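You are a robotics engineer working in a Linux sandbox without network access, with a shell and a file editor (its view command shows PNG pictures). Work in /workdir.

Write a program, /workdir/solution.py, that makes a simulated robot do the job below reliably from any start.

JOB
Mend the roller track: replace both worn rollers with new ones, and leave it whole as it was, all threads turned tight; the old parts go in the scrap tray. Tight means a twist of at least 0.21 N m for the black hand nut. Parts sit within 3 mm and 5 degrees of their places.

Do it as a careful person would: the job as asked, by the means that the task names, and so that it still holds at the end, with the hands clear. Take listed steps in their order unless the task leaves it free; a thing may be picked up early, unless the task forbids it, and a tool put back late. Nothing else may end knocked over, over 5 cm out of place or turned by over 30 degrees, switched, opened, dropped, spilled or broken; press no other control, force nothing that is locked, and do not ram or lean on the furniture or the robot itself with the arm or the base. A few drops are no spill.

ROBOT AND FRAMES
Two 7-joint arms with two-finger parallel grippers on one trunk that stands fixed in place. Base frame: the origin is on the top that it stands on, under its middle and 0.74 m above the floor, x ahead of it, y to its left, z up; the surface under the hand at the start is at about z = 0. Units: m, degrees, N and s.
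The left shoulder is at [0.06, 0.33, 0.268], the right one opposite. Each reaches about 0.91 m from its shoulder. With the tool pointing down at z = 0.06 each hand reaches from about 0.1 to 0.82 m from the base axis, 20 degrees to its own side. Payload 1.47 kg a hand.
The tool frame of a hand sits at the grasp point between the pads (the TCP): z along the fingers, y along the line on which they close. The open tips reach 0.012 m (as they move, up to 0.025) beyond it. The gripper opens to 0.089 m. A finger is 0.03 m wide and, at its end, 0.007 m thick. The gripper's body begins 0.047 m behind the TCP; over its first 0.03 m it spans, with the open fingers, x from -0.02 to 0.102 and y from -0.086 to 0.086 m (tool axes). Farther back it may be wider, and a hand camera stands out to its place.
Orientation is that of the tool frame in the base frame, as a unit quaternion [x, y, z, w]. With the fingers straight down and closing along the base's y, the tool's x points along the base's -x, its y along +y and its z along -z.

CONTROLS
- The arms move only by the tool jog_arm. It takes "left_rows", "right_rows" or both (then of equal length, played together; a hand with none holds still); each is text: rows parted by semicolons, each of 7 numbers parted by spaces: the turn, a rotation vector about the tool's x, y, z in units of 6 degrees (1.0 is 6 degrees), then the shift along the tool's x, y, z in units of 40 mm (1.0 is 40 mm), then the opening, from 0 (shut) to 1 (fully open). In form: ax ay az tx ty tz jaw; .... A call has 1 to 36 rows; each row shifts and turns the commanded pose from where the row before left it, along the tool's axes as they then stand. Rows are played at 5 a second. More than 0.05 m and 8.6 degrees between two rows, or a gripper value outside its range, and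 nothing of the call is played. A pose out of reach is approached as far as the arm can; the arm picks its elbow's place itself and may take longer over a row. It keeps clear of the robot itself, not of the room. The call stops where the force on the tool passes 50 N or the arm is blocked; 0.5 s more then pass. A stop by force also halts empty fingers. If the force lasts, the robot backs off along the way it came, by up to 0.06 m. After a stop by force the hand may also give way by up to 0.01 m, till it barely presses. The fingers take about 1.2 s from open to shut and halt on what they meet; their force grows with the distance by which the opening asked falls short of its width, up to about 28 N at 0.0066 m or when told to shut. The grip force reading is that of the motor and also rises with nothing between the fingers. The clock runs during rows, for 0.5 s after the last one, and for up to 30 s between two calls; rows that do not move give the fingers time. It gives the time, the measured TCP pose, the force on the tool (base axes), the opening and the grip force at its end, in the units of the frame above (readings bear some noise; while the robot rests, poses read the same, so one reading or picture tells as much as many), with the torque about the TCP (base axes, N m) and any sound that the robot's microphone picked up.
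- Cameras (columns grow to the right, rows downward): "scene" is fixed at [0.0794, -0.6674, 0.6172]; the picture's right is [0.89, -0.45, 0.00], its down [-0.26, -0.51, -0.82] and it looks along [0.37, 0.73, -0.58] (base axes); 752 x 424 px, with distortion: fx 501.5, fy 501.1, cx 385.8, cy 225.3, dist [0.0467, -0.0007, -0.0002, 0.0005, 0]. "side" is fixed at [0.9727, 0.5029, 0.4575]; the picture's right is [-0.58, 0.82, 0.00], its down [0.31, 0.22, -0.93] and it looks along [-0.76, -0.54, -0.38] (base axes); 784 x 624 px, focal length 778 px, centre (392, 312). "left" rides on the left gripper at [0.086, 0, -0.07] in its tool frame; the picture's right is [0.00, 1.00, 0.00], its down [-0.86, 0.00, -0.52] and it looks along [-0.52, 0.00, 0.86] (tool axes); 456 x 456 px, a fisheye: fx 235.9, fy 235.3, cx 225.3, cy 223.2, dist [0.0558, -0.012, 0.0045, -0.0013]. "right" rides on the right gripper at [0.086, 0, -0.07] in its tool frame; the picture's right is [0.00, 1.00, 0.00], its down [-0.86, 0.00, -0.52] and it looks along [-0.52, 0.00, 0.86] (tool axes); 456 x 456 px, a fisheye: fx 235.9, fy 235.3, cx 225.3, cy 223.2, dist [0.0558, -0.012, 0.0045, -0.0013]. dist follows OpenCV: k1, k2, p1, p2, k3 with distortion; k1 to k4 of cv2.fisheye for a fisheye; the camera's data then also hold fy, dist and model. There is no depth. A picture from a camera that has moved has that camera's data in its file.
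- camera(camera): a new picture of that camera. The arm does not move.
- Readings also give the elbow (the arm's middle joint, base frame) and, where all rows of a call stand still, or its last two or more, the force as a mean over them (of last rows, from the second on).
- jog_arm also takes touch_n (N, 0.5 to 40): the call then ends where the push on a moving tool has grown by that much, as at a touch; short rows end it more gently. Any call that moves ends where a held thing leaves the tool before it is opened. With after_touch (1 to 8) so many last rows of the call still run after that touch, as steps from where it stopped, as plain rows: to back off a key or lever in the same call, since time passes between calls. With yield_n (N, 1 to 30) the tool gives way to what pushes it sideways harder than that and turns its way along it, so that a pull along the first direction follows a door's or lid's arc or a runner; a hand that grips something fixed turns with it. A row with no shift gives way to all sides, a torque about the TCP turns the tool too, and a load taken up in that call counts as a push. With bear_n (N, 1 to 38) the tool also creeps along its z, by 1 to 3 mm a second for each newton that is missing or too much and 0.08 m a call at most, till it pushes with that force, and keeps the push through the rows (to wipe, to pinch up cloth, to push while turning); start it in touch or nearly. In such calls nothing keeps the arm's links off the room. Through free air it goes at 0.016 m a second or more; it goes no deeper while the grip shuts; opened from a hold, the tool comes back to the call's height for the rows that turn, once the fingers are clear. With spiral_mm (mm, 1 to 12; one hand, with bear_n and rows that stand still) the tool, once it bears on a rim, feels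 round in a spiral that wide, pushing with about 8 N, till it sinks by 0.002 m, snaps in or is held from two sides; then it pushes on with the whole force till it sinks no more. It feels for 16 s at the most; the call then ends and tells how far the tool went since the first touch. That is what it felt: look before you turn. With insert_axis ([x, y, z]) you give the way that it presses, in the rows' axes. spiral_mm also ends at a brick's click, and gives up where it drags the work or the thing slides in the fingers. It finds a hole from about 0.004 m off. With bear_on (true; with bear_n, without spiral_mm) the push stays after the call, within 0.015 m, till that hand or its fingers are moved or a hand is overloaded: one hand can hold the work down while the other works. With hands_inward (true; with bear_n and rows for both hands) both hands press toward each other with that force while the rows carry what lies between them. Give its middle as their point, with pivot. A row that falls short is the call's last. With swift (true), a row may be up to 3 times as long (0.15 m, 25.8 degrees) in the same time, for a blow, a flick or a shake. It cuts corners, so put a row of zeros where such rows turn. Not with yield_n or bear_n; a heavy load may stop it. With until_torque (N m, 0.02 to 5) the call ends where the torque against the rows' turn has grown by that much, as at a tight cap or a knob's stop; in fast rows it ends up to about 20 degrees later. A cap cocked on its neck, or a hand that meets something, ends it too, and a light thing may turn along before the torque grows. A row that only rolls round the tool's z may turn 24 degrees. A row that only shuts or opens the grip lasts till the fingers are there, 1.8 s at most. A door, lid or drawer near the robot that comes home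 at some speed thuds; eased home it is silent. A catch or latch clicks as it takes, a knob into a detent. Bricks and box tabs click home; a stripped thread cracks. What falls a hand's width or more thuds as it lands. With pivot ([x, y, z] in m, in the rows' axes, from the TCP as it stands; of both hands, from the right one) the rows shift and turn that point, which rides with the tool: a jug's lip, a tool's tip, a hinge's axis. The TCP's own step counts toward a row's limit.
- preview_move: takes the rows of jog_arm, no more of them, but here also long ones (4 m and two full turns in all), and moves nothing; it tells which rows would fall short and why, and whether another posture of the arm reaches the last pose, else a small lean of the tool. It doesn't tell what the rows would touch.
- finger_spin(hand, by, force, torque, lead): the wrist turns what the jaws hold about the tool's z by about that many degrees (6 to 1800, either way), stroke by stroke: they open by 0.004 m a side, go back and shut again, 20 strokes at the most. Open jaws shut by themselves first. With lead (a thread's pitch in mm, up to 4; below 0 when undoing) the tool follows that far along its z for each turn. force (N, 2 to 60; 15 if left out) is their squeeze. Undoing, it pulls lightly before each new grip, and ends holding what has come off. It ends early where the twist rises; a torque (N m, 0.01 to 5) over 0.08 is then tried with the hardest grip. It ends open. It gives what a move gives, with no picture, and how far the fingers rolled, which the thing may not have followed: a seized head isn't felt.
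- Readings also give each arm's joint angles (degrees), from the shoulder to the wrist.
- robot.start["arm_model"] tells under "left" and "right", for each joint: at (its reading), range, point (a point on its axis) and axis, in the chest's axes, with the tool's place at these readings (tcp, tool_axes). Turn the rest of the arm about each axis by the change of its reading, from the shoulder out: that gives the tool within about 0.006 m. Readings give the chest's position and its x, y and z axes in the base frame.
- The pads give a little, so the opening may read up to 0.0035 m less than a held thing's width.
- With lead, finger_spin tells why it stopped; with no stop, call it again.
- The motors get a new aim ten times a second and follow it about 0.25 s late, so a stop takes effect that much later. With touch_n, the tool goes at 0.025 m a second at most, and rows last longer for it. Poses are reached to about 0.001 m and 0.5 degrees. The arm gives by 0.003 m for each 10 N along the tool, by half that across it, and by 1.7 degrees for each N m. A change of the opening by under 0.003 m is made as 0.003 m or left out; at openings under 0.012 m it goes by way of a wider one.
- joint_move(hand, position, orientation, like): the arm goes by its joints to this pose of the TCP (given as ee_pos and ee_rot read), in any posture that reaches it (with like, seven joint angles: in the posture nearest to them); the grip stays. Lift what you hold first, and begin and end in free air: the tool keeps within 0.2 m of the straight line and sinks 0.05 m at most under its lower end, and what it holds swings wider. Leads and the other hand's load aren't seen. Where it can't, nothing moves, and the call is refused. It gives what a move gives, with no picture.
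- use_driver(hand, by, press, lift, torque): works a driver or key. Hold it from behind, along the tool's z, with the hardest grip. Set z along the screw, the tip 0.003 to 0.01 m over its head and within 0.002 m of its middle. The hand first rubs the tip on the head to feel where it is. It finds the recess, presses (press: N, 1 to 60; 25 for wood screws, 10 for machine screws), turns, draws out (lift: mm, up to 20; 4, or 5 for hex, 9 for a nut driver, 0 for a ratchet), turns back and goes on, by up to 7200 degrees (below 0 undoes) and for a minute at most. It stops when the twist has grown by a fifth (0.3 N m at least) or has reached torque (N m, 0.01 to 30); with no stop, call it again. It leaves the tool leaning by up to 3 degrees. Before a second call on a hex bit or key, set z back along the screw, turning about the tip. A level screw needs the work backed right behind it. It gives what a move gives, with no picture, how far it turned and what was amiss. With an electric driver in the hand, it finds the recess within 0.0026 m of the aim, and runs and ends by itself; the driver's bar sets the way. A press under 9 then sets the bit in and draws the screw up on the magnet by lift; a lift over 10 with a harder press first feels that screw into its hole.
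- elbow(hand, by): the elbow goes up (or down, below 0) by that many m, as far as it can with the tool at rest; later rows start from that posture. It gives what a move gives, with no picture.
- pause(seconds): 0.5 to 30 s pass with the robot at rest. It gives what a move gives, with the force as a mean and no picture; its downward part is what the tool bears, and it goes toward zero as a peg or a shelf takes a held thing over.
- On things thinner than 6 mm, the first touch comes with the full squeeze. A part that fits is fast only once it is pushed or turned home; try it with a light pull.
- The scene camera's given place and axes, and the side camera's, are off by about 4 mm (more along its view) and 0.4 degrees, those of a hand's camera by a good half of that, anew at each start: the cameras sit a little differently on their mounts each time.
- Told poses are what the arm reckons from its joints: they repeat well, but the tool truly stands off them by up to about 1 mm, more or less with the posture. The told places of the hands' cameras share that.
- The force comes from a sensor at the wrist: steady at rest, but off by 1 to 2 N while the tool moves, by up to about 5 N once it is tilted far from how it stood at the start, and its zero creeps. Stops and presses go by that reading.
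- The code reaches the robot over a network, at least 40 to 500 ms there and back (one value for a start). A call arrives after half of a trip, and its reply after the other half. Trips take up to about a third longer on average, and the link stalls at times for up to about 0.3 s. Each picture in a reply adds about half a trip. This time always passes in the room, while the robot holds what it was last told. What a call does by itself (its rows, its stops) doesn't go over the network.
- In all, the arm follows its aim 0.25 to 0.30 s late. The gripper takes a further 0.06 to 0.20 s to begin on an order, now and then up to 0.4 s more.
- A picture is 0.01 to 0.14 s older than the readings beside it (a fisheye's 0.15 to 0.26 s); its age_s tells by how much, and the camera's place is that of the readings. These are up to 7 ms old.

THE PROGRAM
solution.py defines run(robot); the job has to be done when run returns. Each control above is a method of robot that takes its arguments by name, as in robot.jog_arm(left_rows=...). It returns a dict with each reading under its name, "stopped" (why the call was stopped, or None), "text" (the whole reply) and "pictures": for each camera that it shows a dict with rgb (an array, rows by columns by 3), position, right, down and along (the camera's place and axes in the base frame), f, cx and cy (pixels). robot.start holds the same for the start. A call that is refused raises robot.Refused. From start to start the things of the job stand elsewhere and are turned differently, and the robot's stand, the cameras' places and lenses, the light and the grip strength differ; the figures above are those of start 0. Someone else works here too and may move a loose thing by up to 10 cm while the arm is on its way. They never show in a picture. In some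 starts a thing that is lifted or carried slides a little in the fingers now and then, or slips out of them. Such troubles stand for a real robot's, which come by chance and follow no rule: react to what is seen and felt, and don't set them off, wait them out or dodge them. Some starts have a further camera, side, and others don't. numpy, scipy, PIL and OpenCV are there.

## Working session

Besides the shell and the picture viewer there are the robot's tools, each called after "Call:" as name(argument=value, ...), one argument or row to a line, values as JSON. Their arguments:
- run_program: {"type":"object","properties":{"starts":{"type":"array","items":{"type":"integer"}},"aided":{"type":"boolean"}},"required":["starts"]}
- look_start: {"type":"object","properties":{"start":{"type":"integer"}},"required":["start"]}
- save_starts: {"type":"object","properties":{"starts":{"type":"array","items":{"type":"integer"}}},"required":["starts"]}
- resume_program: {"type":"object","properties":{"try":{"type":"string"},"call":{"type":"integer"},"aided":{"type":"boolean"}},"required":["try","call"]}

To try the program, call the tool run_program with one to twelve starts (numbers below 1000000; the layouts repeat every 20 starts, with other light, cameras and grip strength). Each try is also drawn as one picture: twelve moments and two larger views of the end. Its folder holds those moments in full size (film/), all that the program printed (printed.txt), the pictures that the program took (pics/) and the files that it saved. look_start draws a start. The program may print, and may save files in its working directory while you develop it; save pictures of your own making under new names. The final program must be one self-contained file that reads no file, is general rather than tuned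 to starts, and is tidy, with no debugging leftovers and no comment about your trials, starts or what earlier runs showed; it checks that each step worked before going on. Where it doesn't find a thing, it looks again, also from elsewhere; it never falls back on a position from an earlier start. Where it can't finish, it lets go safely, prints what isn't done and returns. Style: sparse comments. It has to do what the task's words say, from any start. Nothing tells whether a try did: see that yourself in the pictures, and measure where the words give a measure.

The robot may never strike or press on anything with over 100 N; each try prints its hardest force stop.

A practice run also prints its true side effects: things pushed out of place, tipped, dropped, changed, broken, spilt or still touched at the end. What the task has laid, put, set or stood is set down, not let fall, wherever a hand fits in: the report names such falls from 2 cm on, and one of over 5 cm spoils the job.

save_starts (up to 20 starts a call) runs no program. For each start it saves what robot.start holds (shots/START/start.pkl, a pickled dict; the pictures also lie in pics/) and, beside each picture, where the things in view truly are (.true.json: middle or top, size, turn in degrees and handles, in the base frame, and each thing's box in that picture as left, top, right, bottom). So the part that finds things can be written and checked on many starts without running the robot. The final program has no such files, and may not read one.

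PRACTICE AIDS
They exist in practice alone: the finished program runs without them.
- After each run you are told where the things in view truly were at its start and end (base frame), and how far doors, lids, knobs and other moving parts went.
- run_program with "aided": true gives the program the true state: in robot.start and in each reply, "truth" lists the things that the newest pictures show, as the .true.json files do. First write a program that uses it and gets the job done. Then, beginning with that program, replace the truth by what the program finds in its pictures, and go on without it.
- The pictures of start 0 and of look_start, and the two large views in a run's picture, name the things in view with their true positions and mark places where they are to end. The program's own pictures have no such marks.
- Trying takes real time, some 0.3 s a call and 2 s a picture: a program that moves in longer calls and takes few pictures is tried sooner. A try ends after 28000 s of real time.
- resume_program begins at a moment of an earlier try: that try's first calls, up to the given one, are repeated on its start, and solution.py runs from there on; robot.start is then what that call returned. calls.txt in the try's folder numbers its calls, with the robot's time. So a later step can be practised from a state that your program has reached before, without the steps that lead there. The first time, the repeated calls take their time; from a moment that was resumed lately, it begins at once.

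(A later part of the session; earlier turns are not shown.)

```bash
cd /workdir && cat src/z_dev.py build.py lg.sh tv.py mont.py; ls runs
```

```text
# ================= development only
import pickle, io, base64, traceback, time
np.set_printoptions(suppress=True, linewidth=250, precision=2)
LOG = open('log.txt', 'w', buffering=1)
def fmt(a):
    if isinstance(a, np.ndarray) and a.shape == (4, 4):
        s = as_six(turn(z=-yaw_of(a)) @ a); return '<%.1f %.1f %.1f | %.1f %.1f %.1f>' % (*(a[:3, 3] * 1000), s[3], s[4], yaw_of(a))
    if isinstance(a, (float, np.floating)): return '%.3f' % a
    if isinstance(a, (list, tuple)): return '[' + ' '.join(fmt(b) for b in a) + ']'
    return str(a)
def note(*a): print('##', *[fmt(b) for b in a], file=LOG)
class Spy:
    def __init__(s, robot, n=0):
        s.r, s.start, s.Refused, s.n = robot, robot.start, robot.Refused, n
    def __getattr__(s, name):
        def call(**k):
            s.n += 1
            try: o = getattr(s.r, name)(**k)
            except s.r.Refused as e:
                print(s.n, name, 'REFUSED', e, file=LOG); raise
            if name == 'pause': s.last = o; return o
            reply = o
            if name == 'camera': o = {**s.last, **o}
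            h = k.get('hand') or k.get('camera') or ('left' if 'left_rows' in k else 'right')
            if h not in ('left', 'right'): h = 'left'
            T = shift(*o[h + '_ee_pos']); T[:3, :3] = Rotation.from_quat(o[h + '_ee_rot']).as_matrix()
            kk = {a: (b.count(';') + 1 if a.endswith('rows') else b) for a, b in k.items() if a not in ('hand', 'camera')}
            x = [l for l in o['text'].split('\n') if not l.startswith(('left', 'right', 'chest', 'time_s', 'stopped'))]
            st = (o['stopped'] or '').replace('the force on the tool changed by as much as was asked', 'TOUCH')
            print(f"{s.n} [{o['time_s']:.0f}] {h[0]} {name[:6]} {','.join(f'{a[-7:]}={b}' for a, b in kk.items())} {fmt(T @ FINGERS_DOWN)} F{o[h + '_force']} M{o[h + '_moment']} w{o[h + '_gripper_width']} g{o[h + '_gripper_force']:.0f} q{np.round(o[h + '_joint angles']).astype(int)[[1, 3, 6]]} {st} {x if x and name != 'camera' else ''}", file=LOG)
            if name == 'camera' and 'truth' in o:
                print('   TRUE', ' '.join(f"{t['name'].split()[-1] if 'worn' not in t['name'] else 'worn'}{[round(c * 1000) for c in t['centre']]}@{t['yaw']:.0f}/{t['tilt']}" for t in o['truth'] if 'centre' in t), file=LOG)
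            return reply
        return call
class P(pickle.Pickler):
    def persistent_id(s, o):
        if isinstance(o, Spy): return 'robot'
        for n, v in globals().items():
            if v is o and (isinstance(v, Kind) or n in ('Job', 'Hand', 'Part', 'Table', 'View')): return n
def _loader(spy):
    class U(pickle.Unpickler):
        def persistent_load(s, n): return spy if n == 'robot' else globals()[n]
    return U
def _dump(job):
    pack = lambda o: (type(o).__name__, dict(o.__dict__))
    objs = {}
    def enc(v):
        if isinstance(v, Spy): return ('@robot',)
        if isinstance(v, Kind): return ('@kind', [n for n, g in globals().items() if g is v][0])
        if type(v).__name__ in ('Job', 'Hand', 'Part', 'Table', 'View'):
            if id(v) not in objs:
                objs[id(v)] = None
                objs[id(v)] = (type(v).__name__, {a: enc(b) for a, b in v.__dict__.items() if not (a == 'points' and isinstance(v, Table))})
            return ('@obj', id(v))
        if hasattr(v, '__self__') and hasattr(v, '__func__'): return ('@meth', enc(v.__self__), v.__name__)
        if isinstance(v, list): return [enc(a) for a in v]
        if isinstance(v, tuple): return tuple(enc(a) for a in v)
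        if isinstance(v, dict): return {a: enc(b) for a, b in v.items()}
        return v
    return enc(job), objs
def _load(data, spy):
    root, objs = data
    made = {i: (Table() if c == 'Table' else object.__new__(globals()[c])) for i, (c, _) in objs.items()}
    def dec(v):
        if isinstance(v, tuple) and v and isinstance(v[0], str) and v[0][:1] == '@':
            return spy if v[0] == '@robot' else globals()[v[1]] if v[0] == '@kind' else made[v[1]] if v[0] == '@obj' else getattr(dec(v[1]), v[2])
        if isinstance(v, list): return [dec(a) for a in v]
        if isinstance(v, tuple): return tuple(dec(a) for a in v)
        if isinstance(v, dict): return {a: dec(b) for a, b in v.items()}
        return v
    for i, (_, d) in objs.items(): made[i].__dict__.update(dec(d))
    return dec(root)
import zlib
RESUME = None
STOP_AT = None
def hook(job): pass
#OPTIONS
_Job, _run = Job, run
class Steps(list):
    def __getitem__(s, i):
        if i == 0 and s.job is not None and getattr(s, 'seen', None) is not list.__getitem__(s, 0):
            s.seen = step = list.__getitem__(s, 0)
            note('STEP', step[0], 'at call', s.job.robot.n, 'cpu', time.process_time())
            open(f'ck_{s.job.robot.n}.pkl', 'wb').write(zlib.compress(pickle.dumps(_dump(s.job))))
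            if STOP_AT and STOP_AT in step[0]: raise SystemExit
        return list.__getitem__(s, i)
def run(robot):
    spy = Spy(robot, RESUME[0] if RESUME else 0)
    job = _load(pickle.loads(zlib.decompress(base64.b64decode(RESUME[1]))), spy) if RESUME else _Job(spy)
    job.steps = Steps(job.steps); job.steps.job = job
    init = Job.__init__
    Job.__new__ = lambda c, *a: job if a else object.__new__(c)
    Job.__init__ = lambda s, r: None
    try:
        hook(job)
        _run(spy)
    except SystemExit: pass
    except Exception:
        traceback.print_exc(file=LOG); print(traceback.format_exc()[-600:])
    note('END', [s[0] for s in job.steps][:1])
"""build.py [final] [resume RUN CALL] [stop TEXT] [hook FILE]"""
import sys,glob,base64,re
a=sys.argv[1:]
src=''.join(open(f).read() for f in sorted(glob.glob('src/[a-y]_*.py')))
if 'final' in a:
    src=re.sub(r'^ *note\(.*\)\n','',src,flags=re.M)
else:
    opt=''
    if 'resume' in a:
        r,c=a[a.index('resume')+1:a.index('resume')+3]
        opt+=f"RESUME = ({c}, {base64.b64encode(open(f'runs/{r}/ck_{c}.pkl','rb').read())!r})\n"
    if 'stop' in a: opt+=f"STOP_AT = {a[a.index('stop')+1]!r}\n"
    if 'hook' in a: opt+=open(a[a.index('hook')+1]).read()
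    src+=open('src/z_dev.py').read().replace('#OPTIONS',opt)
compile(src,'solution.py','exec'); open('solution.py','w').write(src); print(len(src.split('\n')),'lines')
#!/bin/bash
# lg.sh RUN FROM TO [width]
sed -n "/$2/,/$3/p" runs/$1/log.txt | grep -v TRUE | sed -E 's/; the commanded pose now.*got//; s/ jog_ar (ft|ht)_/ /; s/stopped in row ([0-9]+) \((left|right) hand\)/@\1/; s/ M\[[^]]*\]//' | cut -c1-${4:-170}
import sys,json,time,pickle
exec(open('src/a_geom.py').read()+open('src/b_vision.py').read())
np.set_printoptions(suppress=True,linewidth=200,precision=2)
def load(f,opening=0.089,mount=np.eye(4)):
    d=json.load(open(f.replace('.png','.json'))); d['rgb']=cv2.imread(f)[:,:,::-1].copy()
    told=shift(*d['position']); told[:3,:3]=Rotation.from_matrix(np.array([d['right'],d['down'],d['along']]).T).as_matrix()
    m=shift(0.086,0,-0.07); m[:3,:3]=Rotation.from_matrix(np.array([[0,1,0],[-0.856,0,-0.517],[-0.517,0,0.856]]).T).as_matrix()
    return View(d,told@inv(m),opening,mount,np.ones(3))
def mm(T): s=as_six(T); return np.r_[s[:3]*1000,s[3:]]
def draw(v,items,scale=2,hide=True):
    im=cv2.resize(np.clip(v.rgb,0,255).astype(np.uint8),None,fx=scale,fy=scale,interpolation=cv2.INTER_CUBIC)
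    for kind,T in items:
        o=apply(T,kind.outline(apply(inv(T),v.camera[:3,3]))[:,:3])
        for p,s in zip(v.project(o),v.sees(o)):
            cv2.circle(im,tuple(int(round(((a+0.5)*scale-0.5)*16)) for a in p),16,(0,255,0) if s else (255,0,255),-1,cv2.LINE_AA,4)
    return im
def save(ims,cols,f='my/a.png'):
    while len(ims)%cols: ims=ims+[ims[0]*0]
    cv2.imwrite(f,np.vstack([np.hstack(ims[i:i+cols]) for i in range(0,len(ims),cols)])[:,:,::-1])
import re,glob
def pics(run):
    """call number -> (file, width), with the run's left mount"""
    L=open(f'runs/{run}/log.txt').read(); F=sorted(f for f in glob.glob(f'runs/{run}/pics/*.png') if '/000_' not in f)
    C=re.findall(r'^(\d+) \[\d+\] . camera .* w([\d.]+) g',L,flags=re.M); F=F[len(F)-len(C):]
    m=re.search(r'## calibrated <(.*?)>',L); mount=np.eye(4)
    if m: v=[float(a) for a in m.group(1).replace('|','').split()]; mount=flat(*np.array(v[:3])/1000,v[5])@turn(v[3],v[4],0)
    return lambda n,mt=None:[load(f,float(w),(mount if mt is None else mt) if 'left' in f else np.eye(4)) for (c,w),f in zip(C,F) if int(c)==n][0]
def crop(v,items,centre,half=70,scale=4):
    im=draw(v,items,scale); u,w=(v.project(np.array(centre))*scale).astype(int); h=int(half*scale)
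    im=np.pad(im,((h,h),(h,h),(0,0))); return im[w:w+2*h,u:u+2*h]
import sys
from PIL import Image, ImageDraw
def mont(files,out,cols=3,scale=1.0,crop=None):
    ims=[]
    for f in files:
        im=Image.open(f).convert('RGB')
        if crop: im=im.crop(crop)
        im=im.resize((int(im.size[0]*scale),int(im.size[1]*scale)),Image.LANCZOS)
        ImageDraw.Draw(im).text((3,3),'/'.join(f.split('/')[-3:]).replace('/pics',''),fill=(0,255,0)); ims.append(im)
    w,h=max(i.size[0] for i in ims),max(i.size[1] for i in ims)
    cols=min(cols,len(ims)); rows=(len(ims)+cols-1)//cols
    M=Image.new('RGB',(w*cols,h*rows))
    for k,im in enumerate(ims): M.paste(im,((k%cols)*w,(k//cols)*h))
    M.save(out)
if __name__=='__main__':
    out,cols,scale=sys.argv[1],int(sys.argv[2]),float(sys.argv[3]); fs=sys.argv[4:]; crop=None
    if ',' in fs[0]: crop=tuple(map(int,fs[0].split(','))); fs=fs[1:]
    mont(fs,out,cols,scale,crop)
002_start4
003_start4
004_start12
004_start2
004_start4
005_start4
006_start0
006_start2
006_start6
007_start2
007_start6
008_start2
008_start6
009_start0
009_start1
009_start3
009_start5
009_start7
009_start8
010_start10
010_start11
010_start13
010_start14
010_start15
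010_start16
010_start17
010_start18
010_start19
010_start9
```

```bash
cd /workdir && ./lg.sh 010_start10 'STEP find the track' 'STEP take off the near rail' 200 | head -150
```

```text
## STEP find the track at call 0 cpu 0.423
1 [6] r rows=25 <420.3 -299.9 340.0 | 0.2 0.1 -0.1> F[-0.1, 0.2, 0.1] w0.0888 g0 q[-23 121   8]  
2 [7] r elbow by=0.3 <420.2 -299.9 340.0 | 0.1 0.1 0.0> F[-0.1, 0.2, 0.0] w0.0888 g0 q[-23 121   8]  
4 [8] r camera  <420.2 -299.9 340.0 | 0.1 0.1 0.0> F[-0.2, 0.2, 0.1] w0.0888 g0 q[-23 121   8]  
5 [11] r rows=10 <299.0 -620.7 339.7 | 0.1 -0.3 -39.9> F[0.0, 0.0, 0.3] w0.0888 g0 q[-26 118   4]  
6 [12] l rows=2 <427.7 177.3 340.2 | -0.0 0.2 180.0> F[0.3, -0.1, 0.5] w0.0888 g0 q[ -20  114 -146]  
7 [18] l rows=25 <449.9 550.7 340.1 | -0.1 0.0 0.2> F[0.1, -0.1, 0.4] w0.0888 g0 q[ -8 105 -24]  
8 [19] l elbow by=0.3 <449.8 550.3 340.1 | -0.1 0.0 0.0> F[0.0, -0.1, 0.4] w0.0888 g0 q[ -9 105 -24]  
10 [20] l camera  <449.9 550.3 340.1 | -0.1 0.0 0.0> F[0.1, 0.0, 0.4] w0.0888 g0 q[ -9 105 -24]  
11 [22] l rows=8 <450.2 299.4 340.3 | 0.0 -0.1 0.0> F[0.3, -0.1, 0.1] w0.0888 g0 q[-18 116  10]  
12 [23] l elbow by=0.3 <450.3 300.3 340.2 | -0.1 -0.1 0.0> F[0.3, -0.1, 0.1] w0.0888 g0 q[-18 116  10]  
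14 [24] l camera  <450.4 300.3 340.2 | -0.1 -0.1 0.0> F[0.3, 0.0, 0.0] w0.0888 g0 q[-18 116  10]  
15 [27] l rows=8 <450.5 49.0 339.2 | 0.2 0.1 0.1> F[0.2, 0.1, 0.4] w0.0888 g0 q[ 1 98 36]  
16 [28] l elbow by=0.3 <450.3 49.5 338.9 | 0.1 0.1 0.1> F[0.3, 0.0, 0.1] w0.0888 g0 q[ 0 98 36]  
18 [29] l camera  <450.4 49.5 338.9 | 0.1 0.1 0.1> F[0.3, 0.0, 0.0] w0.0888 g0 q[ 0 98 36]  
## track [[0.805 0.383 0.055 90.000] [0.866 0.383 0.055 90.000]]
19 [34] l rows=3 <382.8 55.4 240.4 | 0.1 -0.0 0.1> F[-0.1, 0.4, 0.2] w0.0888 g0 q[ -9 125  40]  
21 [35] l camera  <383.1 55.1 239.8 | 0.1 0.1 0.1> F[0.3, 0.1, 0.0] w0.0888 g0 q[ -9 125  40]  
## track [[0.797 0.381 0.055 90.000]]
22 [40] l rows=13 <381.9 84.9 169.7 | 0.2 -0.2 90.0> F[0.3, -0.2, 0.2] w0.0888 g0 q[ -8 136 127]  
24 [41] l camera  <381.9 84.8 169.9 | 0.2 -0.2 89.9> F[0.2, -0.2, 0.2] w0.0888 g0 q[ -8 136 127]  
25 [44] l rows=13 <380.6 54.8 155.1 | 0.1 -0.1 -0.2> F[0.1, 0.1, -0.2] w0.0888 g0 q[ -4 134  41]  
26 [46] l rows=1 <381.1 55.2 150.9 | 0.1 -0.1 -0.0> F[0.0, -0.4, -0.4] w0.0888 g0 q[ -3 134  41]  
28 [47] l camera  <381.4 55.4 150.8 | 0.1 -0.1 -0.0> F[0.1, -0.3, -0.4] w0.0888 g0 q[ -3 134  41]  
29 [48] l rows=1 <381.0 55.7 155.3 | 0.0 -0.1 0.0> F[0.4, -0.1, 0.3] w0.0888 g0 q[ -4 134  41]  
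30 [51] l rows=13 <380.7 24.9 169.7 | 0.2 -0.1 -90.3> F[0.1, -0.5, -0.1] w0.0888 g0 q[ -1 128 -47]  
32 [52] l camera  <380.9 25.0 169.8 | 0.2 -0.1 -90.1> F[0.1, -0.5, -0.1] w0.0888 g0 q[ -1 128 -46]  
## calibrated <1.4 -0.8 3.4 | -0.3 0.2 -0.2> <380.4 51.1 0.0 | 0.0 0.0 0.3> 0.807
## spot near rail <380.0 485.0 28.5 | 0.0 0.0 -20.0>
## spot far rail <470.0 590.0 28.5 | 0.0 0.0 -50.0>
## spot bridge <290.0 620.0 27.5 | 0.0 0.0 0.0>
## spot near nut <200.0 5.0 28.5 | 0.0 0.0 -90.0>
## spot far nut <470.0 500.0 28.5 | 0.0 0.0 70.0>
## STEP undo the near nut at call 32 cpu 10.044
33 [60] l rows=13 <321.5 50.8 158.1 | -0.2 0.0 0.5> F[0.3, -0.3, -0.1] w0.05 g0 q[-11 141  46]  
35 [62] l camera  <321.7 51.0 158.0 | -0.2 0.0 0.5> F[0.5, -0.2, 0.1] w0.05 g0 q[-11 141  46]  
## locate near nut <321.4 50.8 94.0 | 0.0 0.0 0.3> <321.1 51.1 94.0 | 0.0 0.0 0.3> 0.976
36 [63] l rows=1 <320.9 51.4 148.0 | -0.2 0.1 0.5> F[0.4, 0.0, -0.1] w0.05 g0 q[-10 142  46]  
37 [65] l rows=7,touch_n=4.0 <321.2 50.8 113.4 | -0.2 0.0 0.5> F[-0.1, -0.3, 0.2] w0.05 g0 q[ -6 145  46]  
38 [66] l rows=1 <321.2 50.1 113.3 | -0.3 0.0 0.5> F[-0.2, -2.5, 0.3] w0.0321 g28 q[ -6 145  46]  
40 [68] l camera  <321.2 50.1 113.3 | -0.3 0.0 0.5> F[-0.2, -2.6, 0.1] w0.0321 g27 q[ -6 145  46]  
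## gripped near nut <-0.1 0.0 -19.3 | 0.0 0.0 0.0> <0.1 0.8 -19.3 | -0.0 -0.0 0.0> 0.943
41 [135] l finger by=-1800,lead=-1.25,force=15,torque=0.8 <321.4 50.2 116.2 | -0.4 -0.0 110.0> F[0.1, -0.4, -0.1] w0.0481 g0 q[ -7 144 154]  ['fingers rolled: -830.0', 'strokes: 6']
42 [197] l finger by=-1800,lead=-1.25,force=15,torque=0.8 <321.9 50.4 118.8 | 0.8 -0.6 110.1> F[0.1, -0.1, 0.2] w0.0481 g0 q[ -7 143 152]  ['fingers rolled: -720.0', 'strokes: 5']
43 [258] l finger by=-1800,lead=-1.25,force=15,torque=0.8 <321.4 50.5 125.6 | -0.0 -0.2 110.2> F[0.1, -0.4, -0.2] w0.0321 g28 q[ -9 144 152] it has come off its thread and is still held ['fingers roll
44 [260] l rows=7 <321.3 50.1 175.9 | -0.1 -0.1 110.2> F[-0.1, -0.2, -0.4] w0.0321 g28 q[-15 139 150]  
45 [266] l rows=27 <200.2 4.7 153.5 | -0.3 0.2 -89.7> F[-0.1, -0.2, 0.0] w0.0321 g28 q[-17 147 -28]  
46 [267] l rows=2 <200.1 5.0 73.1 | 0.2 0.0 -90.2> F[0.2, -0.3, 0.3] w0.0321 g28 q[ -6 152 -26]  
48 [268] l camera  <200.1 5.1 73.0 | 0.2 0.0 -90.2> F[0.2, -0.4, 0.4] w0.0321 g28 q[ -5 152 -26]  
## in hand near nut <-0.1 0.0 -19.3 | 0.0 0.0 0.0> <-0.6 0.1 -19.3 | -0.0 0.1 0.0> 0.750 <-0.6 0.1 -19.3 | -0.0 -0.0 0.0> 0.738
49 [270] l rows=7,touch_n=3.0 <200.1 4.2 38.2 | 0.2 0.0 -90.2> F[0.1, -0.4, 0.3] w0.0321 g28 q[  2 153 -22]  
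50 [273] l rows=9,touch_n=3.0 <199.7 4.0 28.3 | 0.2 0.0 -90.2> F[0.4, -0.5, 0.8] w0.0321 g28 q[  4 153 -21] @7: TOUCH 
## down near nut <0.4 -0.2 0.0 | 0.2 0.0 -0.2>
51 [274] l rows=1 <199.5 4.0 28.2 | 0.1 -0.1 -89.9> F[0.1, -0.6, 0.5] w0.044 g0 q[  4 153 -21]  
52 [275] l rows=2 <199.8 3.9 68.3 | 0.1 -0.1 -90.0> F[0.0, -0.3, 0.0] w0.044 g0 q[ -4 152 -25]  
## STEP undo the far nut at call 52 cpu 10.406
53 [276] l rows=3 <200.4 4.1 154.8 | -0.0 -0.2 -89.9> F[-0.1, -0.6, -0.2] w0.05 g0 q[-17 147 -29]  
54 [280] l rows=13 <440.6 52.5 158.5 | 0.0 0.3 0.7> F[0.0, -0.7, -0.2] w0.05 g0 q[  5 123  37]  
56 [281] l camera  <440.1 52.6 158.6 | 0.0 0.3 0.6> F[-0.1, -0.5, -0.3] w0.05 g0 q[  5 123  37]  
## locate far nut <439.4 51.4 94.0 | 0.0 0.0 0.3> <439.2 51.2 94.0 | 0.0 0.0 0.3> 0.905
57 [282] l rows=1 <439.3 51.6 148.7 | 0.0 0.3 0.6> F[0.3, -0.4, 0.0] w0.05 g0 q[  6 124  38]  
58 [284] l rows=8,touch_n=4.0 <439.6 51.3 113.6 | 0.2 -0.1 0.5> F[0.2, -0.8, 0.0] w0.05 g0 q[  9 126  39]  
59 [286] l rows=1 <439.6 50.5 113.7 | -0.0 -0.1 0.5> F[0.3, -3.1, 0.1] w0.0321 g28 q[  9 126  38]  
61 [287] l camera  <439.6 50.5 113.7 | -0.0 -0.1 0.5> F[0.4, -3.2, 0.0] w0.0321 g28 q[  9 126  38]  
## gripped far nut <-0.5 0.0 -19.7 | 0.0 0.0 0.0> <-0.5 0.5 -19.7 | 0.0 0.0 0.0> 0.973
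62 [353] l finger by=-1800,lead=-1.25,force=15,torque=0.8 <439.3 50.6 116.9 | 0.2 0.4 120.3> F[0.2, -0.8, -0.2] w0.0481 g0 q[  9 126 157]  ['fingers rolled: -840.0', 'strokes: 6']
63 [417] l finger by=-1800,lead=-1.25,force=15,torque=0.8 <439.2 50.8 120.2 | -0.2 0.3 120.3> F[0.1, -0.4, 0.3] w0.0481 g0 q[  8 126 158]  ['fingers rolled: -720.0', 'strokes: 5']
64 [477] l finger by=-1800,lead=-1.25,force=15,torque=0.8 <439.2 50.3 127.8 | -0.4 -0.1 120.3> F[0.3, -0.5, -0.1] w0.0321 g28 q[  8 125 158] it has come off its thread and is still held ['fingers roll
65 [480] l rows=7 <438.8 50.5 177.1 | -0.4 -0.1 120.3> F[0.3, 0.1, -0.5] w0.0321 g28 q[  3 122 158]  
66 [483] l rows=14 <469.0 500.3 155.0 | 0.1 -0.2 70.0> F[0.3, -0.4, -0.3] w0.0321 g28 q[  0 129  48]  
67 [484] l rows=2 <468.9 500.3 73.8 | 0.2 -0.1 70.0> F[0.1, -0.7, -0.3] w0.0321 g28 q[ 10 134  42]  
69 [486] l camera  <468.9 500.2 74.0 | 0.1 -0.2 70.0> F[0.5, -0.6, -0.1] w0.0321 g28 q[ 10 134  42]  
## in hand far nut <-0.5 0.0 -19.7 | 0.0 0.0 0.0> <0.6 0.6 -20.9 | -0.0 0.2 0.0> 0.971 <1.8 0.6 -19.7 | 0.0 -0.0 0.0> 0.972
70 [488] l rows=8,touch_n=3.0 <469.2 498.0 38.9 | 0.2 -0.1 70.0> F[0.2, -0.5, -0.5] w0.0321 g28 q[ 16 134  38]  
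71 [490] l rows=10,touch_n=3.0 <469.5 497.3 30.1 | 0.0 -0.2 69.9> F[-0.3, -0.2, 0.1] w0.0321 g28 q[ 17 134  37] @7: TOUCH 
## down far nut <-1.0 0.2 1.4 | 0.0 -0.2 -0.1>
72 [492] l rows=1 <469.5 497.4 30.1 | 0.0 0.0 69.9> F[-0.5, -0.2, -0.1] w0.044 g0 q[ 17 134  37]  
73 [493] l rows=2 <468.5 497.4 69.9 | 0.0 -0.2 69.9> F[-0.1, -0.3, 0.3] w0.044 g0 q[ 11 134  41]  
## STEP take off the bridge at call 73 cpu 10.867
74 [494] l rows=3 <468.7 498.2 154.9 | -0.1 -0.1 69.9> F[-0.1, -0.2, 0.0] w0.05 g0 q[  0 130  48]  
75 [497] l rows=14 <382.2 50.8 155.7 | -0.2 -0.5 0.5> F[0.1, -0.6, -0.3] w0.05 g0 q[ -3 133  41]  
76 [498] l rows=1 <381.7 50.9 146.1 | 0.1 0.2 0.5> F[0.0, -0.2, 0.3] w0.05 g0 q[ -2 133  41]  
78 [500] l camera  <381.6 51.1 146.3 | 0.1 0.2 0.5> F[0.0, -0.2, 0.3] w0.05 g0 q[ -2 134  41]  
## locate bridge <380.4 51.1 79.0 | 0.0 0.0 0.3> <380.4 51.2 79.1 | -0.0 -0.2 0.2> 0.952
79 [501] l rows=1 <381.0 51.3 136.3 | 0.1 0.2 0.5> F[0.3, -0.6, -0.2] w0.05 g0 q[ -1 134  41]  
80 [503] l rows=8,touch_n=4.0 <381.6 51.0 100.8 | 0.0 0.0 0.3> F[-0.1, -0.4, -0.1] w0.05 g0 q[  3 136  42]  
81 [505] l rows=1 <381.8 50.9 101.0 | -0.1 0.0 0.3> F[0.5, -0.4, -0.1] w0.0321 g28 q[  3 136  42]  
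83 [506] l camera  <381.8 50.9 101.0 | -0.1 -0.1 0.3> F[0.4, -0.1, 0.0] w0.0321 g28 q[  3 136  42]  
## gripped bridge <-1.4 0.0 -21.9 | 0.0 0.0 0.0> <-1.5 0.6 -22.2 | 0.0 0.0 0.1> 0.889
84 [508] l rows=7 <381.2 51.4 151.7 | -0.1 0.0 0.3> F[0.4, -0.4, -2.0] w0.0321 g28 q[ -3 133  41]  
85 [509] l rows=1 <381.1 51.4 155.3 | -0.1 0.0 0.3> F[0.2, -0.5, -1.5] w0.0321 g28 q[ -3 133  41]  
86 [514] l rows=17 <291.8 621.2 153.9 | 0.0 0.0 0.0> F[0.0, -0.6, -1.7] w0.0321 g28 q[-24 142 -32]  
87 [515] l rows=2 <292.3 619.9 72.4 | -0.3 -0.2 -0.2> F[0.1, -1.0, -1.8] w0.0321 g28 q[ -8 148 -42]  
89 [516] l camera  <292.2 619.5 72.2 | -0.3 -0.2 -0.2> F[0.3, -0.5, -1.9] w0.0321 g28 q[ -8 148 -42]  
## in hand bridge <-1.4 0.0 -21.9 | 0.0 0.0 0.0> <-1.1 0.9 -22.4 | -0.0 0.3 0.1> 0.891 <-0.9 0.9 -21.9 | 0.0 -0.0 0.1> 0.891
90 [518] l rows=7,touch_n=3.0 <291.3 619.1 36.6 | 0.1 0.0 -0.2> F[0.2, -0.7, -1.9] w0.0321 g28 q[ 11 149 -67]  
91 [520] l rows=9,touch_n=3.0 <291.4 618.8 28.2 | 0.1 0.0 -0.2> F[0.0, -0.8, -1.5] w0.0321 g27 q[ 13 149 -70] @7: TOUCH 
## down bridge <0.5 -0.3 0.3 | 0.1 0.0 -0.1>
92 [521] l rows=1 <291.2 618.9 27.9 | 0.1 0.0 -0.2> F[-0.1, -0.7, 0.1] w0.0435 g0 q[ 13 149 -70]  
93 [523] l rows=2 <291.2 619.4 67.7 | 0.1 -0.1 -0.1> F[0.0, -0.5, 0.1] w0.0435 g0 q[ -6 149 -44]  
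## STEP take off the near rail at call 93 cpu 11.163
```

View /workdir/start0/pics/000_scene.png

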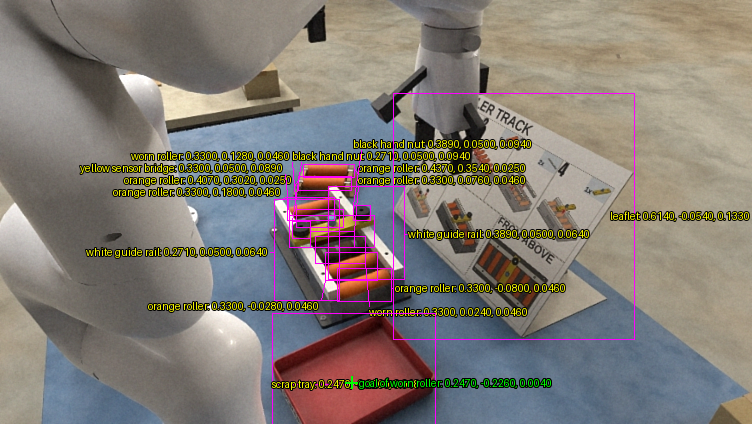

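```bash
cd /workdir && ./lg.sh 010_start9 'STEP take off the far rail' 'END' 330; ./lg.sh 010_start18 'STEP put back the far rail' 'END' 330;  ./lg.sh 010_start10 'STEP tighten the far' 'END' 260; cat runs/010_start9/printed.txt | tail -30
```

```text
## STEP take off the far rail at call 112 cpu 10.820
113 [588] l rows=3 <394.6 469.7 154.7 | 0.2 -0.1 -70.0> F[-0.8, -0.2, 0.7] w0.0356 g0 q[-17 145 -85]  
114 [591] l rows=11 <387.6 100.6 154.5 | -0.2 0.2 -89.8> F[-1.0, 0.0, 0.5] w0.0356 g0 q[ -7 138 -55]  
115 [592] l rows=1 <388.9 100.6 129.6 | -0.1 0.1 -89.7> F[-0.7, -0.4, 0.8] w0.0356 g0 q[ -5 140 -55]  
117 [594] l camera  <388.5 100.8 129.3 | -0.1 0.1 -89.7> F[-0.8, -0.4, 0.6] w0.0356 g0 q[ -5 140 -55]  
## locate far rail <388.4 100.8 64.0 | 0.0 0.0 -89.8> <388.3 100.9 64.2 | 0.0 -0.1 -89.8> 0.944
118 [596] l rows=1 <388.2 101.0 118.5 | -0.1 0.1 -89.8> F[-0.7, -0.2, 0.8] w0.0356 g0 q[ -3 140 -55]  
119 [598] l rows=7,touch_n=4.0 <388.6 101.1 83.3 | -0.1 0.1 -89.7> F[-1.1, -0.2, 0.9] w0.0356 g0 q[  1 142 -55]  
120 [600] l rows=1 <388.5 101.0 83.5 | -0.1 0.1 -89.8> F[-1.4, -0.1, 1.3] w0.0181 g28 q[  1 142 -55]  
122 [601] l camera  <388.6 101.0 83.5 | -0.1 0.1 -89.7> F[-1.2, -0.2, 1.1] w0.0181 g28 q[  1 142 -55]  
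## gripped far rail <0.2 0.0 -19.3 | 0.0 0.0 0.0> <0.3 -0.5 -19.1 | 0.0 -0.2 -0.0> 0.831
123 [605] l rows=7 <388.8 100.8 133.5 | -0.1 0.1 -89.7> F[-0.8, -0.2, 0.7] w0.0 g16 q[ -5 139 -55] @7: the held thing left the tool; the commanded pose is now the measured one 
124 [606] l rows=2 <388.9 101.5 153.1 | -0.1 0.1 -89.7> F[-1.0, 0.0, 0.8] w0.0 g22 q[ -7 138 -56] @1: the held thing left the tool; the commanded pose is now the measured one 
Traceback (most recent call last):
  File "solution.py", line 903, in run
    job.mend()
    ~~~~~~~~^^
  File "solution.py", line 582, in mend
    action(*arguments)
    ~~~~~~^^^^^^^^^^^^
  File "solution.py", line 817, in take_off
    self.park(self.left, part)
    ~~~~~~~~~^^^^^^^^^^^^^^^^^
  File "solution.py", line 771, in park
    hand.rise(hand.z + 0.05, 0.008)
    ~~~~~~~~~^^^^^^^^^^^^^^^^^^^^^^
  File "solution.py", line 449, in rise
    self.move(at_height(self.aim, z), step)
    ~~~~~~~~~^^^^^^^^^^^^^^^^^^^^^^^^^^^^^^
  File "solution.py", line 430, in move
    self.jog(self.path(self.aim, target, step, swing), **options)
    ~~~~~~~~^^^^^^^^^^^^^^^^^^^^^^^^^^^^^^^^^^^^^^^^^^^^^^^^^^^^^
  File "solution.py", line 423, in jog
    raise Slipped("the fingers are empty")
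<run_path>.Slipped: the fingers are empty

During handling of the above exception, another exception occurred:

Traceback (most recent call last):
  File "solution.py", line 1005, in run
    _run(spy)
    ~~~~^^^^^
  File "solution.py", line 906, in run
    job.left.rise(job.left.z + 0.05)
    ~~~~~~~~~~~~~^^^^^^^^^^^^^^^^^^^
  File "solution.py", line 449, in rise
    self.move(at_height(self.aim, z), step)
    ~~~~~~~~~^^^^^^^^^^^^^^^^^^^^^^^^^^^^^^
  File "solution.py", line 430, in move
    self.jog(self.path(self.aim, target, step, swing), **options)
    ~~~~~~~~^^^^^^^^^^^^^^^^^^^^^^^^^^^^^^^^^^^^^^^^^^^^^^^^^^^^^
  File "solution.py", line 423, in jog
    raise Slipped("the fingers are empty")
<run_path>.Slipped: the fingers are empty
## END [take off the far rail]
## STEP put back the far rail at call 224 cpu 18.094
225 [724] l rows=2 <430.6 127.9 155.5 | -0.0 0.1 -0.2> F[-0.4, -0.3, 0.5] w0.0357 g0 q[-18 133  46]  
226 [727] l rows=10 <409.5 440.4 154.0 | -0.4 0.2 -19.5> F[-0.3, 0.0, 0.4] w0.0357 g0 q[-51 140   3]  
227 [728] l rows=2 <409.6 439.8 73.5 | -0.2 0.2 -19.9> F[-0.6, -0.2, 0.1] w0.0357 g0 q[-49 144   6]  
229 [729] l camera  <409.4 439.5 73.3 | -0.2 0.1 -19.9> F[-0.3, -0.1, 0.3] w0.0357 g0 q[-49 144   6]  
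## locate far rail <410.0 440.0 9.0 | 0.0 0.0 -20.0> <411.6 439.5 9.6 | -0.0 -0.0 -20.0> 1.000
230 [730] l rows=1 <410.8 439.0 63.1 | -0.2 0.1 -19.9> F[-0.2, -0.2, 0.4] w0.0357 g0 q[-49 144   7]  
231 [732] l rows=7,touch_n=4.0 <411.0 439.4 28.4 | -0.2 0.1 -19.9> F[-0.4, 0.0, 0.4] w0.0357 g0 q[-49 144  10]  
232 [734] l rows=1 <411.0 439.2 28.3 | -0.2 0.1 -19.9> F[-0.6, 0.1, 0.4] w0.0179 g28 q[-49 144  10]  
234 [735] l camera  <411.0 439.3 28.2 | -0.2 -0.0 -19.9> F[-0.2, 0.1, 0.4] w0.0179 g28 q[-49 144  10]  
## gripped far rail <0.5 0.0 -18.7 | 0.0 0.0 0.0> <0.4 -0.2 -18.7 | 0.0 -0.1 0.0> 1.000
235 [736] l rows=5 <410.2 438.8 123.0 | 0.0 -0.2 -19.9> F[-0.6, 0.2, 0.4] w0.0 g22 q[-50 143   4] @4: the held thing left the tool; the commanded pose is now the measured one 
236 [738] l rows=2 <410.4 438.6 172.8 | 0.0 -0.1 -19.9> F[-0.2, 0.0, 0.3] w0.0 g22 q[-51 139   2]  
Traceback (most recent call last):
  File "solution.py", line 903, in run
    job.mend()
    ~~~~~~~~^^
  File "solution.py", line 582, in mend
    action(*arguments)
    ~~~~~~^^^^^^^^^^^^
  File "solution.py", line 875, in put_back
    self.insert(hand, part, part.seat, STUD_TOP - part.kind.seat_z + part.kind.bottom)
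    ~~~~~~~~~~~^^^^^^^^^^^^^^^^^^^^^^^^^^^^^^^^^^^^^^^^^^^^^^^^^^^^^^^^^^^^^^^^^^^^^^^
  File "solution.py", line 782, in insert
    hand.travel(shift(z=depth + 0.015) @ seat @ inv(part.grip))
    ~~~~~~~~~~~^^^^^^^^^^^^^^^^^^^^^^^^^^^^^^^^^^^^^^^^^^^^^^^^
  File "solution.py", line 454, in travel
    self.rise(height)
    ~~~~~~~~~^^^^^^^^
  File "solution.py", line 449, in rise
    self.move(at_height(self.aim, z), step)
    ~~~~~~~~~^^^^^^^^^^^^^^^^^^^^^^^^^^^^^^
  File "solution.py", line 430, in move
    self.jog(self.path(self.aim, target, step, swing), **options)
    ~~~~~~~~^^^^^^^^^^^^^^^^^^^^^^^^^^^^^^^^^^^^^^^^^^^^^^^^^^^^^
  File "solution.py", line 423, in jog
    raise Slipped("the fingers are empty")
<run_path>.Slipped: the fingers are empty

During handling of the above exception, another exception occurred:

Traceback (most recent call last):
  File "solution.py", line 1005, in run
    _run(spy)
    ~~~~^^^^^
  File "solution.py", line 906, in run
    job.left.rise(job.left.z + 0.05)
    ~~~~~~~~~~~~~^^^^^^^^^^^^^^^^^^^
  File "solution.py", line 449, in rise
    self.move(at_height(self.aim, z), step)
    ~~~~~~~~~^^^^^^^^^^^^^^^^^^^^^^^^^^^^^^
  File "solution.py", line 430, in move
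    self.jog(self.path(self.aim, target, step, swing), **options)
    ~~~~~~~~^^^^^^^^^^^^^^^^^^^^^^^^^^^^^^^^^^^^^^^^^^^^^^^^^^^^^
  File "solution.py", line 423, in jog
    raise Slipped("the fingers are empty")
<run_path>.Slipped: the fingers are empty
## END [put back the far rail]
## STEP tighten the far nut at call 321 cpu 20.456
322 [1050] l rows=14 <471.3 500.3 155.3 | -0.1 0.3 69.8> F[-0.1, -0.5, 0.3] w0.0497 g0 q[  1 129  47]  
323 [1051] l rows=2 <470.8 500.0 73.7 | 0.1 0.2 69.6> F[0.1, -0.5, 0.3] w0.0497 g0 q[ 10 133  46]  
325 [1053] l camera  <470.6 499.8 73.7 | -0.0 0.2 69.6> F[-0.3, -0.4, 0.1] w0.0497 g0 q[ 10 133  46]  
## locate far nut <470.0 500.0 9.0 | 0.0 0.0 70.0> <469.3 498.3 9.0 | 0.0 0.0 70.0> 1.000
326 [1054] l rows=1 <470.3 498.6 63.5 | -0.0 0.2 70.2> F[-0.6, -0.3, 0.1] w0.0497 g0 q[ 11 134  46]  
327 [1056] l rows=7,touch_n=4.0 <469.8 497.9 28.4 | -0.0 0.2 70.2> F[-0.4, -0.6, -0.2] w0.0497 g0 q[ 16 134  45]  
328 [1057] l rows=1 <469.4 498.4 28.5 | 0.1 -0.1 69.8> F[-0.1, -0.6, 0.3] w0.0321 g28 q[ 16 135  45]  
330 [1058] l camera  <469.4 498.4 28.5 | 0.1 -0.1 69.8> F[-0.1, -0.5, 0.2] w0.0321 g28 q[ 16 135  45]  
## gripped far nut <-0.1 0.0 -19.5 | 0.0 0.0 0.0> <-0.0 0.6 -19.5 | -0.0 0.0 0.0> 0.861
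331 [1060] l rows=5 <469.3 497.9 155.2 | 0.3 -0.0 69.8> F[-0.4, -0.4, -0.5] w0.0321 g28 q[  0 129  48]  
332 [1064] l rows=13 <440.1 51.1 154.0 | 0.2 -0.0 0.3> F[-0.4, -0.6, -0.5] w0.0321 g28 q[  6 123  39]  
333 [1065] l rows=1 <440.3 52.0 141.7 | 0.2 -0.0 0.2> F[-0.2, -0.6, -0.5] w0.0321 g28 q[  7 124  39]  
335 [1067] l camera  <440.3 51.9 142.0 | 0.2 -0.0 0.2> F[-0.2, -0.7, -0.4] w0.0321 g28 q[  7 124  39]  
## in hand far nut <-0.1 0.0 -19.5 | 0.0 0.0 0.0> <-1.2 0.5 -19.9 | -0.0 1.5 -0.0> 0.973 <-0.8 0.6 -19.5 | -0.0 -0.0 -0.0> 0.972
336 [1068] l rows=2 <440.5 51.1 130.1 | 0.2 -0.0 0.2> F[-0.4, -0.8, -0.4] w0.0321 g28 q[  8 125  40]  
337 [1069] l rows=1 <440.6 51.1 130.3 | 0.2 -0.0 0.2> F[-0.4, -0.8, -0.3] w0.0321 g28 q[  8 125  40]  
338 [1070] l rows=1 <440.6 51.2 130.0 | -0.3 -0.2 0.2> F[-0.2, -0.5, -0.6] w0.0321 g28 q[  8 125  39]  
339 [1071] l rows=1 <440.6 51.2 130.2 | -0.3 -0.2 0.2> F[-0.3, -0.5, -0.5] w0.0321 g28 q[  8 125  39]  
340 [1073] l rows=7,touch_n=3.0 <440.0 50.3 121.3 | 0.1 -0.0 0.3> F[-0.2, -0.4, 0.2] w0.0321 g28 q[  9 125  40] @7: TOUCH 
## insert far nut 0 0.294 <0.0 -0.4 0.3 | 0.1 -0.0 0.1>
341 [1074] l rows=1 <440.0 50.3 121.2 | 0.1 -0.0 0.3> F[-0.3, -0.4, 0.1] w0.044 g0 q[  9 125  40]  
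342 [1075] l rows=1 <439.4 51.7 121.3 | 0.1 -0.0 0.3> F[-0.2, -0.5, 0.2] w0.044 g0 q[  9 126  40]  
343 [1076] l rows=1 <439.4 51.6 121.3 | 0.1 -0.0 0.3> F[-0.2, -0.5, 0.1] w0.044 g0 q[  9 126  40]  
344 [1144] l finger by=1800,lead=1.25,force=15,torque=0.3 <440.3 50.2 117.1 | 0.2 0.2 160.5> F[0.0, -0.5, -0.5] w0.0475 g0 q[  11  126 -157]  ['fingers rolled: 1100.0', 'strokes: 7']
345 [1209] l finger by=1800,lead=1.25,force=15,torque=0.3 <439.7 50.4 113.0 | 0.0 -0.1 160.2> F[0.2, -1.0, -0.1] w0.0475 g0 q[  11  126 -157]  ['fingers rolled: 900.0', 'strokes: 6']
346 [1244] l finger by=1800,lead=1.25,force=15,torque=0.3 <439.2 50.6 111.7 | -0.3 -0.3 -27.2> F[0.0, -0.2, -0.3] w0.0475 g0 q[ 10 126  12] the twist at the wrist rose to the torque asked for ['fingers rolled: 182.0', 'strokes: 4']
347 [1257] l finger by=90,force=15,torque=0.3 <439.2 50.5 111.5 | -0.1 -0.3 -28.6> F[0.2, -0.7, -0.2] w0.0473 g0 q[ 10 126  11] the twist at the wrist rose to the torque asked for ['fingers rolled: 1.0', 'strokes: 2']
348 [1258] l rows=2 <439.0 50.7 155.1 | -0.1 -0.4 -28.6> F[0.5, -0.8, -0.3] w0.0473 g0 q[  5 124   9]  
349 [1260] l rows=4 <438.9 52.0 155.0 | -0.3 0.2 0.3> F[0.2, -0.6, -0.4] w0.0473 g0 q[  5 124  38]  
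351 [1261] l camera  <439.0 52.1 155.1 | -0.3 0.2 0.3> F[0.2, -0.4, -0.5] w0.0473 g0 q[  5 124  38]  
## seated far nut <0.3 0.1 -0.1 | 0.0 0.0 0.0> 1.000
## STEP check the track at call 351 cpu 20.965
352 [1263] l rows=3 <349.8 50.9 199.6 | -0.1 -0.3 0.5> F[0.3, -0.3, -0.3] w0.0888 g0 q[-12 134  41]  
354 [1264] l camera  <350.6 50.7 200.0 | -0.1 -0.1 0.5> F[0.6, -0.4, -0.4] w0.0888 g0 q[-12 134  41]  
## END []
Stopped: the fingers are empty. Not done: take off the far rail; find the worn rollers
e "solution.py", line 1005, in run
    _run(spy)
    ~~~~^^^^^
  File "solution.py", line 906, in run
    job.left.rise(job.left.z + 0.05)
    ~~~~~~~~~~~~~^^^^^^^^^^^^^^^^^^^
  File "solution.py", line 449, in rise
    self.move(at_height(self.aim, z), step)
    ~~~~~~~~~^^^^^^^^^^^^^^^^^^^^^^^^^^^^^^
  File "solution.py", line 430, in move
    self.jog(self.path(self.aim, target, step, swing), **options)
    ~~~~~~~~^^^^^^^^^^^^^^^^^^^^^^^^^^^^^^^^^^^^^^^^^^^^^^^^^^^^^
  File "solution.py", line 423, in jog
    raise Slipped("the fingers are empty")
<run_path>.Slipped: the fingers are empty
```

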